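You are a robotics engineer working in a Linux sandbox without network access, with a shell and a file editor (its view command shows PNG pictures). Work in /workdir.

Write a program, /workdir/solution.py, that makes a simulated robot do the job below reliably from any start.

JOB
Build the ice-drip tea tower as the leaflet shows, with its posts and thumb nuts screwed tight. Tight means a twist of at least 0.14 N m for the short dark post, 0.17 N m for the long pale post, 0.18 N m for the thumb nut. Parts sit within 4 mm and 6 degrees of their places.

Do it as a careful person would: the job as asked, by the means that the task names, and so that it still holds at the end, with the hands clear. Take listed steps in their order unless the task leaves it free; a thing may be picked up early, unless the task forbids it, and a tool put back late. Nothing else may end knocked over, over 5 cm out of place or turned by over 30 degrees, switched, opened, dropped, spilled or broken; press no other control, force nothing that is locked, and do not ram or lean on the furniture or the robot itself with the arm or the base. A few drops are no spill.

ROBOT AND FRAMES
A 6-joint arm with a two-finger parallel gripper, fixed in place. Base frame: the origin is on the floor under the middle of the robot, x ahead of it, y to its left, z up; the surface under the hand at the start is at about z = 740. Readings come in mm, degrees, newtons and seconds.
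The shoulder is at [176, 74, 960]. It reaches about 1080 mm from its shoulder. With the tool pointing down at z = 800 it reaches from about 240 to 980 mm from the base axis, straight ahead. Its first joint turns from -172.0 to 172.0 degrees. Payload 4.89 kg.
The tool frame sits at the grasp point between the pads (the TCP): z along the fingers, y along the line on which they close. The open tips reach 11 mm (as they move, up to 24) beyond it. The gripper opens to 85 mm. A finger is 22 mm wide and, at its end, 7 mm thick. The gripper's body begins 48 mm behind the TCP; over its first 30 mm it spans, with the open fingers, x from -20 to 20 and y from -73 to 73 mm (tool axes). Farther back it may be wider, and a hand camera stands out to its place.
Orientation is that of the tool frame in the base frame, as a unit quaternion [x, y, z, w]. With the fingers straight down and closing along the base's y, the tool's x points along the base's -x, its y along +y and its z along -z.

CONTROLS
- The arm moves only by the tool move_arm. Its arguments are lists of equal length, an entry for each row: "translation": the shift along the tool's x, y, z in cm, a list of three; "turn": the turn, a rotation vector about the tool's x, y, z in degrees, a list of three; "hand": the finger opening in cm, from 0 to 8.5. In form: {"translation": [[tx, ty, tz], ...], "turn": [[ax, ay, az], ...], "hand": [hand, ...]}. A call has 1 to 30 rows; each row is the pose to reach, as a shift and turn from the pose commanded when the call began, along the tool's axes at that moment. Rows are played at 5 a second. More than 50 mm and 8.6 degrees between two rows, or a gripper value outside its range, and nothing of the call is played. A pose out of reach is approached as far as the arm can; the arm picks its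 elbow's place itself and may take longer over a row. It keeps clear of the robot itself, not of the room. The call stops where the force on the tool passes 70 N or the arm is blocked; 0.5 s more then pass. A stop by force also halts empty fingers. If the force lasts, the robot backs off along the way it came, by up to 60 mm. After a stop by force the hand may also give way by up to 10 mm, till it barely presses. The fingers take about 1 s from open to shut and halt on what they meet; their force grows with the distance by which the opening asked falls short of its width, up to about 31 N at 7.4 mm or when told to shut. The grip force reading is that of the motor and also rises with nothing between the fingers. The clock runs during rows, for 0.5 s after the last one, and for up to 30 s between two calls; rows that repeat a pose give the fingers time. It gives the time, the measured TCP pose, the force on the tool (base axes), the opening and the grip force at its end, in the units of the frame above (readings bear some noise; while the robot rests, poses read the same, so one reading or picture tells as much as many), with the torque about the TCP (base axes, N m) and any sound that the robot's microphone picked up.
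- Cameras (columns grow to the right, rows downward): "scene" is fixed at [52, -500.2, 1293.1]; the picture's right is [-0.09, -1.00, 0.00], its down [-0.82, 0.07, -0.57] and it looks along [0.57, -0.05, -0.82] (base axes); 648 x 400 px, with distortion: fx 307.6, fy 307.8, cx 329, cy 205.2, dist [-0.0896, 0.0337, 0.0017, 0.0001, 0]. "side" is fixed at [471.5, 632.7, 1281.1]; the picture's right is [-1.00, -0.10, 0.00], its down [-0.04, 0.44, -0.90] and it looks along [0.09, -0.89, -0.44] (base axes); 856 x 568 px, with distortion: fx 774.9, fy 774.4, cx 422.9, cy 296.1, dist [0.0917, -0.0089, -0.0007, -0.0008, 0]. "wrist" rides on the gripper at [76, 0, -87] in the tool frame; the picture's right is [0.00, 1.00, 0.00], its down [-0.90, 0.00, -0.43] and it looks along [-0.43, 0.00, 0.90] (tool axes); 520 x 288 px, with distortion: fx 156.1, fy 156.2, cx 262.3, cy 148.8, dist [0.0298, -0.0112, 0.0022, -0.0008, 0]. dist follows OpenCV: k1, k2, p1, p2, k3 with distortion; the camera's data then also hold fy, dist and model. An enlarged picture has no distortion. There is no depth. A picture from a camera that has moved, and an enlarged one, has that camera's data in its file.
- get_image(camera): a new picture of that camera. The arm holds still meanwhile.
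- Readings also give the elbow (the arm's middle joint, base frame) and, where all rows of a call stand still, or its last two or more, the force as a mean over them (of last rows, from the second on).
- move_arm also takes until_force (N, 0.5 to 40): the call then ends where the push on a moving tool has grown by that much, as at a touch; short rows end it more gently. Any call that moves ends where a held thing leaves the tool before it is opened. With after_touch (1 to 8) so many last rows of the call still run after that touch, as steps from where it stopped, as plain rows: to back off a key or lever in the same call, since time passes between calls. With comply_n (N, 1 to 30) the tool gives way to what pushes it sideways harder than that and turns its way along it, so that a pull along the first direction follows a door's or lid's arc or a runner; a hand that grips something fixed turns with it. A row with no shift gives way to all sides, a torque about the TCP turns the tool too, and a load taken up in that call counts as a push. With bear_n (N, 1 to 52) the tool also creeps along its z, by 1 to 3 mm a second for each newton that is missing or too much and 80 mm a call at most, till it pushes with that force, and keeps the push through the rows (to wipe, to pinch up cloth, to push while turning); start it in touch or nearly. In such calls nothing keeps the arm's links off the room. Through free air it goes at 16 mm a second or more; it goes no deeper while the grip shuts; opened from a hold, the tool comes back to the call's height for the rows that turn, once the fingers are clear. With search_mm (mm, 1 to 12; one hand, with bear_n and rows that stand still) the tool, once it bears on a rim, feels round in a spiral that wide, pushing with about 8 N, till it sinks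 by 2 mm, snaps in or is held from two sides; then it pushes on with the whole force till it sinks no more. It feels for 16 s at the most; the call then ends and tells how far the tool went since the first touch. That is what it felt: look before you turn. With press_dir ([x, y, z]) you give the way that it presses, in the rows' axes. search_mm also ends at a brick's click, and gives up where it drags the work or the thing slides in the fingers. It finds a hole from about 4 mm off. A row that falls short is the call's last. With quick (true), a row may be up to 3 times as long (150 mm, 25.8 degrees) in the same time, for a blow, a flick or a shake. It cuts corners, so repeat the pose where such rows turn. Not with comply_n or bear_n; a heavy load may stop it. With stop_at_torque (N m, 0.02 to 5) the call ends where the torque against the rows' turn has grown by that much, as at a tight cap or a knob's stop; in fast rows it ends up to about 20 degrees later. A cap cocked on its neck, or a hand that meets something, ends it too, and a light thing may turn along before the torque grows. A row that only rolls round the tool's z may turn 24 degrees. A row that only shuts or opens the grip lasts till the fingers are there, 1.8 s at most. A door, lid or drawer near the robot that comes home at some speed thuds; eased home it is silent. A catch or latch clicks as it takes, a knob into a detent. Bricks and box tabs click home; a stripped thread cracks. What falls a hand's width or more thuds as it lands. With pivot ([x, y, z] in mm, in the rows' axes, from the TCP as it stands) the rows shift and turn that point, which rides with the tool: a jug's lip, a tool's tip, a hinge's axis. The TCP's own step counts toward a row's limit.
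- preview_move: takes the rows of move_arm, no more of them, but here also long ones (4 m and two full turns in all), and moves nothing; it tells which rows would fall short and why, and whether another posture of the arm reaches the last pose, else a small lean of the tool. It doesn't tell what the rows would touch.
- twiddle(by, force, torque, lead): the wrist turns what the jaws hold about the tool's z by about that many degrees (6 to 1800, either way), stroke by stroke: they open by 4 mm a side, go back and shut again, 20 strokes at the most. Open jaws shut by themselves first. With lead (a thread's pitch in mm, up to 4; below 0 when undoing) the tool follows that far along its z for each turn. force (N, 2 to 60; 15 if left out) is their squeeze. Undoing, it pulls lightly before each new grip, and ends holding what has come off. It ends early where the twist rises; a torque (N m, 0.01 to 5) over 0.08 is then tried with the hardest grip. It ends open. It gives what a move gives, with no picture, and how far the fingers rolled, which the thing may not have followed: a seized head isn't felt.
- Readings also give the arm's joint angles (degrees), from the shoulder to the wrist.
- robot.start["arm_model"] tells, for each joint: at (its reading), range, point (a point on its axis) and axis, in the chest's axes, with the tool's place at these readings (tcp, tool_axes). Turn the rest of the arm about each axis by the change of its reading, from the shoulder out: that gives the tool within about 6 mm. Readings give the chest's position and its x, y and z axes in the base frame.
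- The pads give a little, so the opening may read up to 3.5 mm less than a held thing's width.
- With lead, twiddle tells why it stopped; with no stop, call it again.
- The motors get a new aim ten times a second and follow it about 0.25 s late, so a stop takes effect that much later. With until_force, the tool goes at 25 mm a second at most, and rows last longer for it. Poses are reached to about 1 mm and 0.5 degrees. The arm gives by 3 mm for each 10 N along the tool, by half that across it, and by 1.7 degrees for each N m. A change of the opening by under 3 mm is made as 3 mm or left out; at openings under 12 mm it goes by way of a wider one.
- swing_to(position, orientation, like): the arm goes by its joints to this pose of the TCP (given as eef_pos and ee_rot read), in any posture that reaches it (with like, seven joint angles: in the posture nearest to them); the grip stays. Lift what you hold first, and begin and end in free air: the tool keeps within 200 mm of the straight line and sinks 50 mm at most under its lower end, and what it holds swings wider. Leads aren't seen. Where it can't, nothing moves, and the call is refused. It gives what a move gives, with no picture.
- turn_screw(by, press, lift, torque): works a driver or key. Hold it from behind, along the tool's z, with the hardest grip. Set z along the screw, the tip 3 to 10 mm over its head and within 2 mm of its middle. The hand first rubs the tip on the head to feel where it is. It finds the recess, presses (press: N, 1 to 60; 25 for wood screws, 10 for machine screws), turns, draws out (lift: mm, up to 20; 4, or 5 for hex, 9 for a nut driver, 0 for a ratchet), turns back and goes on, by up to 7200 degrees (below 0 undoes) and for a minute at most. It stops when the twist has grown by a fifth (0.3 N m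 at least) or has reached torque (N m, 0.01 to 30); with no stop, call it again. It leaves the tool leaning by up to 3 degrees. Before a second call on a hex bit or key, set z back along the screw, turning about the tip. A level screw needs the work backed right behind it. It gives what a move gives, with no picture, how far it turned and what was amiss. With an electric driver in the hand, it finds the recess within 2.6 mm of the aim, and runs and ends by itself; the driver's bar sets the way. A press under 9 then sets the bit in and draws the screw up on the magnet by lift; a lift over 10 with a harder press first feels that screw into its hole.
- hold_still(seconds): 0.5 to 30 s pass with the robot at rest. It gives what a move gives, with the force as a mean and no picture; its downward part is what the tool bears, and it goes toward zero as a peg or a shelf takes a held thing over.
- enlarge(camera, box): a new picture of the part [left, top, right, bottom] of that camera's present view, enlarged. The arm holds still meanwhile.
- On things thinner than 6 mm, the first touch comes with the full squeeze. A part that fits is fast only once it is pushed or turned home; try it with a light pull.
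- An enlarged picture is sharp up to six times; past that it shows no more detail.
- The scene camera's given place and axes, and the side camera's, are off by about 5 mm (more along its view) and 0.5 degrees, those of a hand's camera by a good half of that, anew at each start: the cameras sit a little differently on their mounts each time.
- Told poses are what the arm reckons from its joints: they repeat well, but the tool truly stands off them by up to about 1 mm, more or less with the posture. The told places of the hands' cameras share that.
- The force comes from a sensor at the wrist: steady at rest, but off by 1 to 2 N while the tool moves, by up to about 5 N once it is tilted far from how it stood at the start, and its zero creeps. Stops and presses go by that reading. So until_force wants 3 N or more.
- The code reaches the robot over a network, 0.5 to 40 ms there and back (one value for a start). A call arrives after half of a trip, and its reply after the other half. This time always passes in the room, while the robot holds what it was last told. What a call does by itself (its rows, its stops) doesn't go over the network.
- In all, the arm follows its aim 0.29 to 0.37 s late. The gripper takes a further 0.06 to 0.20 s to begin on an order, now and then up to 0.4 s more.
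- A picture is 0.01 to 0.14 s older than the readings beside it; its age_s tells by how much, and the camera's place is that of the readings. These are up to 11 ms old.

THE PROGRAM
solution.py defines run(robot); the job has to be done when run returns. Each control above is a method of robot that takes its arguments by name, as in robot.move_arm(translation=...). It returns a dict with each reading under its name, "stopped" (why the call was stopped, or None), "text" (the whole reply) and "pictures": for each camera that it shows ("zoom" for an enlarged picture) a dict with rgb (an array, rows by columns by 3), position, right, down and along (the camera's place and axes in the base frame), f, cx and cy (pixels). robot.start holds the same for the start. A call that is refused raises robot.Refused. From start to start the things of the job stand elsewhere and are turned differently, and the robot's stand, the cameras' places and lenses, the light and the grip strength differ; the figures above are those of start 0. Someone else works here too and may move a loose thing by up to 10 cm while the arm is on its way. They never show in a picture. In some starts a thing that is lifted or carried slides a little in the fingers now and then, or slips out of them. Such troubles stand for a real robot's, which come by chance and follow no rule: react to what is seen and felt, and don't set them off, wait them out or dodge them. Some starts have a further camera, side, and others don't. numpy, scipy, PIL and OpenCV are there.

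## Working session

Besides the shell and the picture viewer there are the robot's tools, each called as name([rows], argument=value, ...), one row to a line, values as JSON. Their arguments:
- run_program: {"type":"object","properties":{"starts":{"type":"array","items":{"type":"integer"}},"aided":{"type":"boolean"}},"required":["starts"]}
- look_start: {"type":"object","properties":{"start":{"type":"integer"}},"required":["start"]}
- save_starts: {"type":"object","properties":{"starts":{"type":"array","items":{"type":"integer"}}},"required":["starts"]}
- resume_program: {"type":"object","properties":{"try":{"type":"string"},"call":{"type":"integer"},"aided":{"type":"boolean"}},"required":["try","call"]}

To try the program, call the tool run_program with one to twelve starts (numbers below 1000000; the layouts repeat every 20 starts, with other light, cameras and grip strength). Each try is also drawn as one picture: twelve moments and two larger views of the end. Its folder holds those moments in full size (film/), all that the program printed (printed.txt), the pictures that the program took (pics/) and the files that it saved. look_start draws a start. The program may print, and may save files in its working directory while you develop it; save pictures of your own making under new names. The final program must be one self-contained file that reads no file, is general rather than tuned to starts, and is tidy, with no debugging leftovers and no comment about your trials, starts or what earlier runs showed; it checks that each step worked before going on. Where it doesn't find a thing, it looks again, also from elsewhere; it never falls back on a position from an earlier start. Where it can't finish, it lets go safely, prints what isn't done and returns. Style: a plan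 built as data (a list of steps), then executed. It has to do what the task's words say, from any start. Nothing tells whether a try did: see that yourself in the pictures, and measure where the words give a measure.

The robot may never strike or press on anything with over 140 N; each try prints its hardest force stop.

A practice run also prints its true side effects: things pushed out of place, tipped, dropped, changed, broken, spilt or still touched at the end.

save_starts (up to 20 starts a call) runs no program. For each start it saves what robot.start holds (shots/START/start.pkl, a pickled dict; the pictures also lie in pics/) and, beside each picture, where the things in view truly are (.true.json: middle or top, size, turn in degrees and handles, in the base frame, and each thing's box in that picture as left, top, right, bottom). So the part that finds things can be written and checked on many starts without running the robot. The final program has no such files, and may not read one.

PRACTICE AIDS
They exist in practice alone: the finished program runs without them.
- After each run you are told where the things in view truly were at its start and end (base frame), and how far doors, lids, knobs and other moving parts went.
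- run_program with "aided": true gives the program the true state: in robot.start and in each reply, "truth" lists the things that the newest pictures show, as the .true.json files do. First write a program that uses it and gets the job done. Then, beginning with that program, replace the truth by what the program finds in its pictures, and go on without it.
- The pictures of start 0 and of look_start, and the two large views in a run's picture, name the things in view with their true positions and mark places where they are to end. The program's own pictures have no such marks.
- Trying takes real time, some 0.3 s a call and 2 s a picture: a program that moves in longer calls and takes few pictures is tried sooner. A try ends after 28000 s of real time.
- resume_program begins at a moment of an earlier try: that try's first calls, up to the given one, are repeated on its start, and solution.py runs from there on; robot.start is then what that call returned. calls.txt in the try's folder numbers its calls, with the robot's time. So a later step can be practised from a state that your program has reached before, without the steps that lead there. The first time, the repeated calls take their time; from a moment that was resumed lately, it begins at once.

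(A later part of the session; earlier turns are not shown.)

```bash
cd /workdir && cat src/i_hand.py src/j_build.py
```

```text
# ----------------------------------------------------------------------------
# Taking parts and putting them down
# ----------------------------------------------------------------------------

# How a part is taken: its width; the height on its axis at which the pads meet it when it stands, and how far the
# tips reach past that; the like height when it lies; how far the hand may lean while putting it in its place.
Grip = collections.namedtuple('Grip', 'width station depth lying_station most_skew')
GRIPS = {
    'dark post': Grip(25, 60, 14, 50, 3),
    'pale post': Grip(25, 76, 14, 58, 3),
    'nut': Grip(28, 9, 6, 7, 3),
    'shelf': Grip(54, 5, 3.7, 5, 37),
    'beaker': Grip(56, 52, 10, 40, 14),
    'ice funnel': Grip(56, 78, 10, 62, 14),
    'leaf funnel': Grip(48, 60, 9, 50, 14),
    'basket': Grip(48.6, 32, 2.7, 16, 14),
    'ring': Grip(42, 13.5, 3, 13.5, 14),
    'plate': Grip(44, 11.5, 3, 11.5, 14),
    'lid': Grip(56, 12.5, 3, 12.5, 14),
    'needle': Grip(20, 93, 7, 93, 14),
}
MARGINS = {15.0: 0, 9.0: 12, 5.0: 35, 2.5: 90}     # room around the hand, and what having so little of it costs
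LEANS = (0, 12, -12, 24, -24, 36, -36, 45, -45, 54, -54)


class Grasp:
    """One way to take a part: the hand's yaw and lean, a shift along the part, and how much shallower it grips."""

    def __init__(self, part, yaw, lean, along=0.0, shallower=0.0):
        self.part, self.yaw, self.lean, self.along, self.shallower = part, yaw, lean, along, shallower
        grip = GRIPS[part.name]
        self.width, point, depth = grip.width, [along, 0, grip.station], grip.depth
        if part.lying:
            point, depth = [0, 0, grip.lying_station + along], 12 - shallower
            self.width *= 1.155 if 'post' in part.name else 1
        point, axes, tip = apply(part.place, point), hand_axes(yaw, lean), tip_reach(self.width)
        tool = pose(point - axes @ [-5 * np.sign(lean), 0, tip - depth], axes)
        lowest = apply(tool, [[-11, 0, tip], [11, 0, tip]])[:, 2].min()
        on_flange = depth < 4 and (abs(lean) <= grip.most_skew or part.name == 'shelf')
        self.tool = shifted(tool, Z * max(0.0, (point[2] - depth if on_flange else TABLE + 2.5) - lowest))
        self.hold = inverse(self.tool) @ part.place
        self.skew = angle_between(-axes[:, 2], part.place[:3, 2])
        self.opening = min(85.0, self.width + 20)
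        self.cost = None

    def renewed(self):
        """The like grasp on the part as it is placed now."""
        yaw = min(grasp_yaws(self.part, self.yaw), key=lambda other: abs(wrap(other - self.yaw)))
        grasp = Grasp(self.part, yaw, self.lean, self.along, self.shallower)
        grasp.opening = self.opening
        return grasp


def grasp_yaws(part, start):
    """The hand's yaws with which the pads meet the part squarely."""
    if part.lying:
        return bearing(part.place[:3, 2]) + np.array([0, 180])
    if part.name == 'shelf':
        return bearing(part.place[:3, 0]) + np.array([0, 180])
    if 'post' in part.name:
        return bearing(part.place[:3, 1]) + np.arange(0, 360, 60)
    return start + np.arange(0, 360, 15)


def spins(part, place):
    """The places that differ from this one only by a turn that makes no difference for the part."""
    if abs(place[2, 2]) < 0.94:
        return [place]
    return [place @ pose(rotation=turn(Z * angle)) for angle in range(0, 360, 180 if part.name == 'shelf' else 15)]


class Handler(Scout):
    """Chooses grasps, takes parts, follows them in the fingers and sets them down."""

    def room_cost(self, tool, opening, part, hold=None):
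        """What the tightness of this pose costs; infinite where the hand cannot go there from above."""
        if self.kin.solve(tool) is None:
            return np.inf
        for margin, cost in MARGINS.items():
            if self.room.fits(tool, opening, margin, part, hold is not None):
                lifted = self.lifted(tool, opening, part, inverse(tool) @ part.place if hold is None else hold)
                return np.inf if self.kin.solve(lifted, 1.0) is None else cost
        return np.inf

    def wrist_cost(self, tool):
        joints = self.kin.solve(tool)
        return np.inf if joints is None else 0.04 * abs(joints[5]) + 0.3 * abs(joints[4] - 90) * (abs(joints[4] - 90) > 30)

    def best_of(self, options, extra_cost):
        """The cheapest of these (cost, option) pairs once the dearer-to-find extra cost is added, or None."""
        best, least = None, np.inf
        for cost, option in sorted(options, key=lambda pair: pair[0]):
            if cost >= least:
                break
            cost += extra_cost(option)
            if cost < least:
                best, least = option, cost
        return best, least

    def placing(self, part, hold, place, width):
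        """The best hand pose that puts the held part at the place, and its cost."""
        tools = [spun @ inverse(hold) for spun in spins(part, place)]
        return self.best_of([(self.wrist_cost(tool), tool) for tool in tools],
                            lambda tool: self.room_cost(tool, min(85, width + 12), part, hold))

    def grasps(self, part):
        """All ways to take the part, each with a first estimate of its cost."""
        variants = [(0, 0)]
        if part.name == 'shelf':
            variants += [(along, 0) for along in (22, -22, 44, -44)]
        elif part.lying and part.shape.height > 60 and part.name != 'needle':
            variants += [(12, 0), (-12, 0), (12, 7)]
        options = []
        for yaw, lean, variant in itertools.product(grasp_yaws(part, self.azimuth(part.middle)), LEANS, variants):
            grasp = Grasp(part, yaw, lean, *variant)
            options.append((self.wrist_cost(grasp.tool) + abs(lean) + 0.6 * abs(variant[0]) + 3 * variant[1], grasp))
        return options

    def grasp_cost(self, grasp):
        """What the tightness around the grasp costs. Narrows the opening where that helps."""
        if grasp.cost is None:
            grasp.cost = self.room_cost(grasp.tool, grasp.opening, grasp.part)
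            narrow = min(85, grasp.width + 12)
            if grasp.cost > 8 and (cost := 8 + self.room_cost(grasp.tool, narrow, grasp.part)) < grasp.cost:
                grasp.cost, grasp.opening = cost, narrow
        return grasp.cost

    def carrying(self, options, place):
        """The best of these grasps for carrying the part to the place, and the cost of that."""
        def cost(grasp):
            here = self.grasp_cost(grasp)
            return here if here == np.inf else here + self.placing(grasp.part, grasp.hold, place, grasp.width)[1]
        return self.best_of(options, cost)

    def direct_grasp(self, part, seat):
        """The best grasp with which the part can go straight to its seat, and its cost."""
        most = GRIPS[part.name].most_skew
        return self.carrying([(cost + grasp.skew, grasp) for cost, grasp in self.grasps(part) if grasp.skew <= most], seat)

    def righting(self, options):
        """Those of the grasps with which the part can be stood upright, a steep hand costing extra."""
        return [(cost + grasp.skew + 2 * max(0, grasp.skew - 55), grasp) for cost, grasp in options if grasp.skew < 80]

    def free_spots(self, part, count=6):
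        """Spots on the table with room around them and within easy reach, the best first."""
        spots = GRID[::5, ::5][ndimage.binary_erosion(self.finder.cells, iterations=14)[::5, ::5]]
        free = np.min([clearance(spots + Z * min(thing.middle[2] - TABLE, 15 if thing.name == 'leaflet' else 999),
                                 thing.solids) - 0.2 * (thing.middle[2] - TABLE) * (thing.name != 'leaflet')
                       for thing in self.room.apart_from(part)], axis=0)
        reach = np.hypot(*(spots - self.kin.origin)[:, :2].T)
        cost = (0.1 * np.linalg.norm(spots - part.middle, axis=1) + 1.5 * np.maximum(0, 110 - free)
                + 0.5 * np.maximum(0, np.abs(reach - 600) - 130))
        chosen = []
        for i in np.argsort(cost):
            if free[i] > part.shape.radius + 20 and all(flat_distance(spots[i], spot) > 90 for spot in chosen):
                chosen.append(spots[i])
            if len(chosen) == count:
                break
        return chosen

    def standing_places(self, part):
        places = [pose(spot) for spot in self.free_spots(part)]
        if 'funnel' in part.name:
            return [rack.place @ pose([x, 0, 6]) for rack in self.room.named('rack') for x in (75, -15)] + places
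        return places

    def lying_places(self, part):
        """The part as it lies now, moved to free spots and turned so that its top points toward the robot."""
        for spot, turned in itertools.product(self.free_spots(part), (180, 130, 230, 90, 270)):
            spin = self.azimuth(spot) + turned - bearing(part.place[:3, 2])
            place = nudged(part.place, pose(part.middle), [0, 0, 0, 0, 0, spin])
            place = shifted(place, (spot - part.middle) * [1, 1, 0])
            if needed_rise(apply(place, part.shape.corners) + Z, self.room.apart_from(part), 15, 0) <= 0:
                yield place

    def supposing(self, part, place, question):
        """The question's answer if the part were at the place."""
        actual, part.place = part.place, place
        try:
            return question()
        finally:
            part.place = actual

    def next_move(self, part, seat):
        """The grasp to use now, and the place to put the part at on the way (None: straight to its seat)."""
        grasp, cost = self.direct_grasp(part, seat)
        moves = [(cost, (grasp, None))]
        options = self.grasps(part) if cost > 90 else []
        for rank, place in enumerate(self.standing_places(part) if options else ()):
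            grasp, cost = self.carrying(self.righting(options), place)
            if cost + 60 + 5 * rank < min(move[0] for move in moves):
                after = self.supposing(part, place, lambda: self.direct_grasp(part, seat)[1])
                moves.append((cost + 60 + 5 * rank + after, (grasp, place)))
        for place in self.lying_places(part) if part.lying else ():
            if min(move[0] for move in moves) < 260:
                break
            grasp, cost = self.carrying(options, place)
            if cost < np.inf:
                after = self.supposing(part, place, lambda: self.best_of(self.righting(self.grasps(part)), self.grasp_cost)[1])
                moves.append((cost + 120 + after, (grasp, place)))
        cost, move = min(moves, key=lambda move: move[0])
        if cost == np.inf:
            raise Trouble(f'the hand finds no way to take the {part.name}')
        return move

    def confirm(self, part, view):
        """Fits the loose part to the picture; tells whether it is there."""
        found = self.finder.settle(part.kind, part.place, [view], self.room.apart_from(part))
        if found.score < 0.3:
            return False
        part.place, part.score = found.place, found.score
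        return True

    def take(self, grasp):
        """Takes the part. Returns False, with the hand still empty, where it is no longer in its place."""
        part = grasp.part
        self.travel(self.lifted(grasp.tool, grasp.opening), grasp.opening)
        top = apply(part.place, part.shape.corners)[:, 2].max()
        lowest = apply(grasp.tool, hand_points(round(grasp.opening))[0])[:, 2].min()
        for above in (max(0.0, top + 14 - lowest), 0.0):
            if not self.confirm(part, self.camera.frame(apply(part.place, part.shape.corners), 20)):
                return False
            grasp = grasp.renewed()
            if above:
                self.expect_free(self.arm.move(shifted(grasp.tool, Z * above), step=25))
            elif self.arm.move(grasp.tool, step=5, until_force=5):
                return False
        if not self.confirm(part, self.camera.frame(apply(part.place, part.shape.corners), 10)):
            return False
        grasp = grasp.renewed()
        if np.linalg.norm(grasp.tool[:3, 3] - self.arm.tool[:3, 3]) > 1.0:
            self.expect_free(self.arm.move(grasp.tool))
        self.arm.play([self.arm.aim], grasp.width - 9)
        if not grasp.width - 5 < self.arm.opening < grasp.width + 2:
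            raise Trouble(f'the fingers did not close on the {part.name} as they should')
        self.held, self.hold = part, squared(inverse(self.arm.tool) @ part.place, part)
        self.fitted = None
        self.track(self.camera.frame(self.load_points(), 10))
        self.expect_free(self.arm.move(shifted(self.arm.aim, Z * 34), step=12))
        return True

    def find_again(self, part):
        self.rise()
        others = self.room.apart_from(part)
        views = self.close_views(part.middle * [1, 1, 0] + Z * (TABLE + 20), (-50, 50), 230, 170)
        found = self.finder.candidates(part.kind, part.kind.tilts + part.kind.rare_tilts, views, others, (part.middle, 170))
        if not found or found[0].score < 0.33:
            raise Trouble(f'the {part.name} is not to be found')
        part.place, part.score = found[0].place, found[0].score

    def load_points(self):
        return apply(self.arm.tool @ self.hold, self.held.shape.corners)

    def track(self, view):
        """Fits the held part's pose in the fingers to the picture."""
        tool, shape = self.arm.tool, self.held.shape
        place = refine(shape, tool @ self.hold, [view], [3, 0.3, 3, 0, 3, 0], tool @ pose(Z * 15))
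        fitted = inverse(tool) @ place
        if self.fitted is not None:
            self.hold = squared(fitted @ inverse(self.fitted) @ self.hold, self.held)
        self.fitted = fitted
        self.held.place = tool @ self.hold
        return support(shape, place, [view])[0]

    def lower(self, tool, entry):
        """Lowers the hand toward this pose till it bears. Returns how far above the pose that is."""
        start = self.arm.aim[2, 3] - tool[2, 3]
        heights, height = [], start
        while height > -8:
            height -= 1.2 if height < 5 or entry - 4 < height < entry + 6 else 4
            heights.append(height)
        self.arm.follow([shifted(tool, Z * h) for h in heights], until_force=4)
        return self.arm.tool[2, 3] - tool[2, 3]

    def release(self, width):
        self.held.place = self.arm.tool @ self.hold
        self.arm.play([self.arm.aim], min(85, width + 12))
        self.held = self.hold = None
        self.rise()

    def rise(self):
        self.expect_free(self.arm.move(self.lifted(self.arm.aim, self.arm.opening, self.held, self.hold), step=25))

    def park(self, place, width):
        """Stands the held part at the place."""
        part = self.held
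        tool = self.placing(part, self.hold, place, width)[0]
        place = tool @ self.hold
        self.travel(shifted(tool, Z * 45))
        self.track(self.camera.frame(self.load_points(), 10))
        tool = place @ inverse(self.hold)
        self.arm.move(shifted(tool, Z * 38))
        self.lower(tool, 26 if place[2, 3] > TABLE and not part.lying else 0)
        self.release(width)
        part.place = place


def squared(hold, part):
    """The pose that a part takes between the shut pads: in their middle and square to them."""
    axis = unit(hold[:3, 2] * [1, 0, 1])
    across = np.cross(Y, axis)
    period = {'shelf': 180}.get(part.name, 30 if 'post' in part.name else 1)
    spin = period * round(np.degrees(np.arctan2(hold[1, 0], hold[:3, 0] @ across)) / period)
    return pose(hold[:3, 3] * [1, 0, 1], np.column_stack([across, Y, axis]) @ turn(Z * spin))


# ----------------------------------------------------------------------------
# The tower
# ----------------------------------------------------------------------------

class Step:
    """One part of the leaflet.

    It ends `height` above the table and `offset` along the base from its middle, on the part of the step `on`.
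    It meets that part `entry` above its seat. A part that is screwed needs the twist `torque`.
    """

    def __init__(self, label, name, on, height, entry, offset=0.0, torque=0.0):
        self.label, self.name, self.on = label, name, on
        self.height, self.entry, self.offset, self.torque = height, entry, offset, torque


PLAN = [
    Step('first dark post', 'dark post', 'base', 24, 10, STUD, 0.14),
    Step('second dark post', 'dark post', 'base', 24, 10, -STUD, 0.14),
    Step('beaker', 'beaker', 'base', 20, 4),
    Step('lower shelf', 'shelf', 'base', 102, 20),
    Step('first pale post', 'pale post', 'base', 112, 10, STUD, 0.17),
    Step('second pale post', 'pale post', 'base', 112, 10, -STUD, 0.17),
    Step('lower ring', 'ring', 'lower shelf', 103, 9),
    Step('leaf funnel', 'leaf funnel', 'lower ring', 95, 26),
    Step('basket', 'basket', 'leaf funnel', 139, 28),
    Step('drip plate', 'plate', 'basket', 168, 7),
    Step('upper shelf', 'shelf', 'base', 206, 20),
    Step('first nut', 'nut', 'base', 216, 10, STUD, 0.18),
    Step('second nut', 'nut', 'base', 216, 10, -STUD, 0.18),
    Step('upper ring', 'ring', 'upper shelf', 207, 9),
    Step('ice funnel', 'ice funnel', 'upper ring', 199, 26),
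    Step('lid', 'lid', 'ice funnel', 283, 8),
    Step('needle', 'needle', 'lid', 216, 84),
]


class Builder(Handler):
    def __init__(self, robot):
        super().__init__(robot)
        self.built = {}

    def seat_of(self, step):
        base, under = self.built['base'], self.built[step.on]
        axis = apply(under.place, [step.offset, 0, under.shape.height])
        return pose([axis[0], axis[1], TABLE + step.height], base.place[:3, :3])

    def fetch(self, step):
        """Takes a part for the step in such a way that it can be put in its place. Returns the grasp."""
        loose = [part for part in self.room.named(step.name) if part not in self.built.values()]
        if not loose:
            raise Trouble(f'no {step.name} is to be seen')
        part = max(loose, key=lambda thing: flat_distance(thing.middle, self.kin.origin))
        for _ in range(6):
            grasp, place = self.next_move(part, self.seat_of(step))
            if not self.take(grasp):
                self.find_again(part)
            elif place is None:
                return grasp
            else:
                self.park(place, grasp.width)
        raise Trouble(f'the {step.name} cannot be taken upright')

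    def check_tower(self, view, step):
        """Fits the tower as a whole, and then the part that bears the next one, to the picture."""
        tower = list(self.built.values())
        covers = self.held.solids if self.held else []
        move = align([(t.shape, t.place) for t in tower], [view], [1, 1, 0, 0, 0, 0.5], self.built['base'].place, covers)
        for thing in tower:
            thing.place = move @ thing.place
        under = self.built[step.on]
        if step.on != 'base':
            covers = covers + [solid for thing in tower if thing is not under for solid in thing.solids]
            under.place = refine(under.shape, under.place, [view], [1, 1, 0, 0, 0, 0], covers=covers)

    def put(self, step):
        grasp = self.fetch(step)
        part = self.held
        tool = self.placing(part, self.hold, self.seat_of(step), grasp.width)[0]
        spin = inverse(self.seat_of(step)) @ tool @ self.hold
        self.travel(shifted(tool, Z * (step.entry + 22)))
        view = self.camera.frame(np.vstack([self.load_points(), self.seat_of(step)[:3, 3]]), 30)
        self.track(view)
        self.check_tower(view, step)
        tool = self.seat_of(step) @ spin @ inverse(self.hold)
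        self.arm.move(shifted(tool, Z * (step.entry + 10)))
        short = self.lower(tool, step.entry)
        if short > 7:
            raise Trouble(f'the {step.name} stands {short:.0f} mm proud')
        self.camera.frame(self.load_points(), 15)
        if step.torque:
            self.screw(step, grasp, self.seat_of(step) @ spin)
        self.release(grasp.width)
        part.place = pose(self.seat_of(step)[:3, 3], turn(Z * bearing(part.place[:3, 0])))
        self.built[step.label] = part
        self.camera.frame(apply(part.place, part.shape.corners), 40)

    def screw(self, step, grasp, place):
        self.arm.play([self.arm.aim], grasp.width + 10)
        grip = GRIPS[step.name]
        height = grip.station + tip_reach(grip.width) - grip.depth + 2
        self.arm.move(pose(apply(place, Z * height), hand_axes(bearing(self.arm.aim[:3, 0]))))
        for _ in range(2):
            reply = self.arm.note(self.robot.twiddle(by=1440, force=20, torque=step.torque * 1.35, lead=1.25))
            self.arm.aim = self.arm.tool.copy()
            if reply['stopped']:
                break


def run(robot):
    builder = Builder(robot)
    builder.survey()
    builder.built['base'] = builder.room.named('base')[0]
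    for step in PLAN:
        builder.put(step)
```

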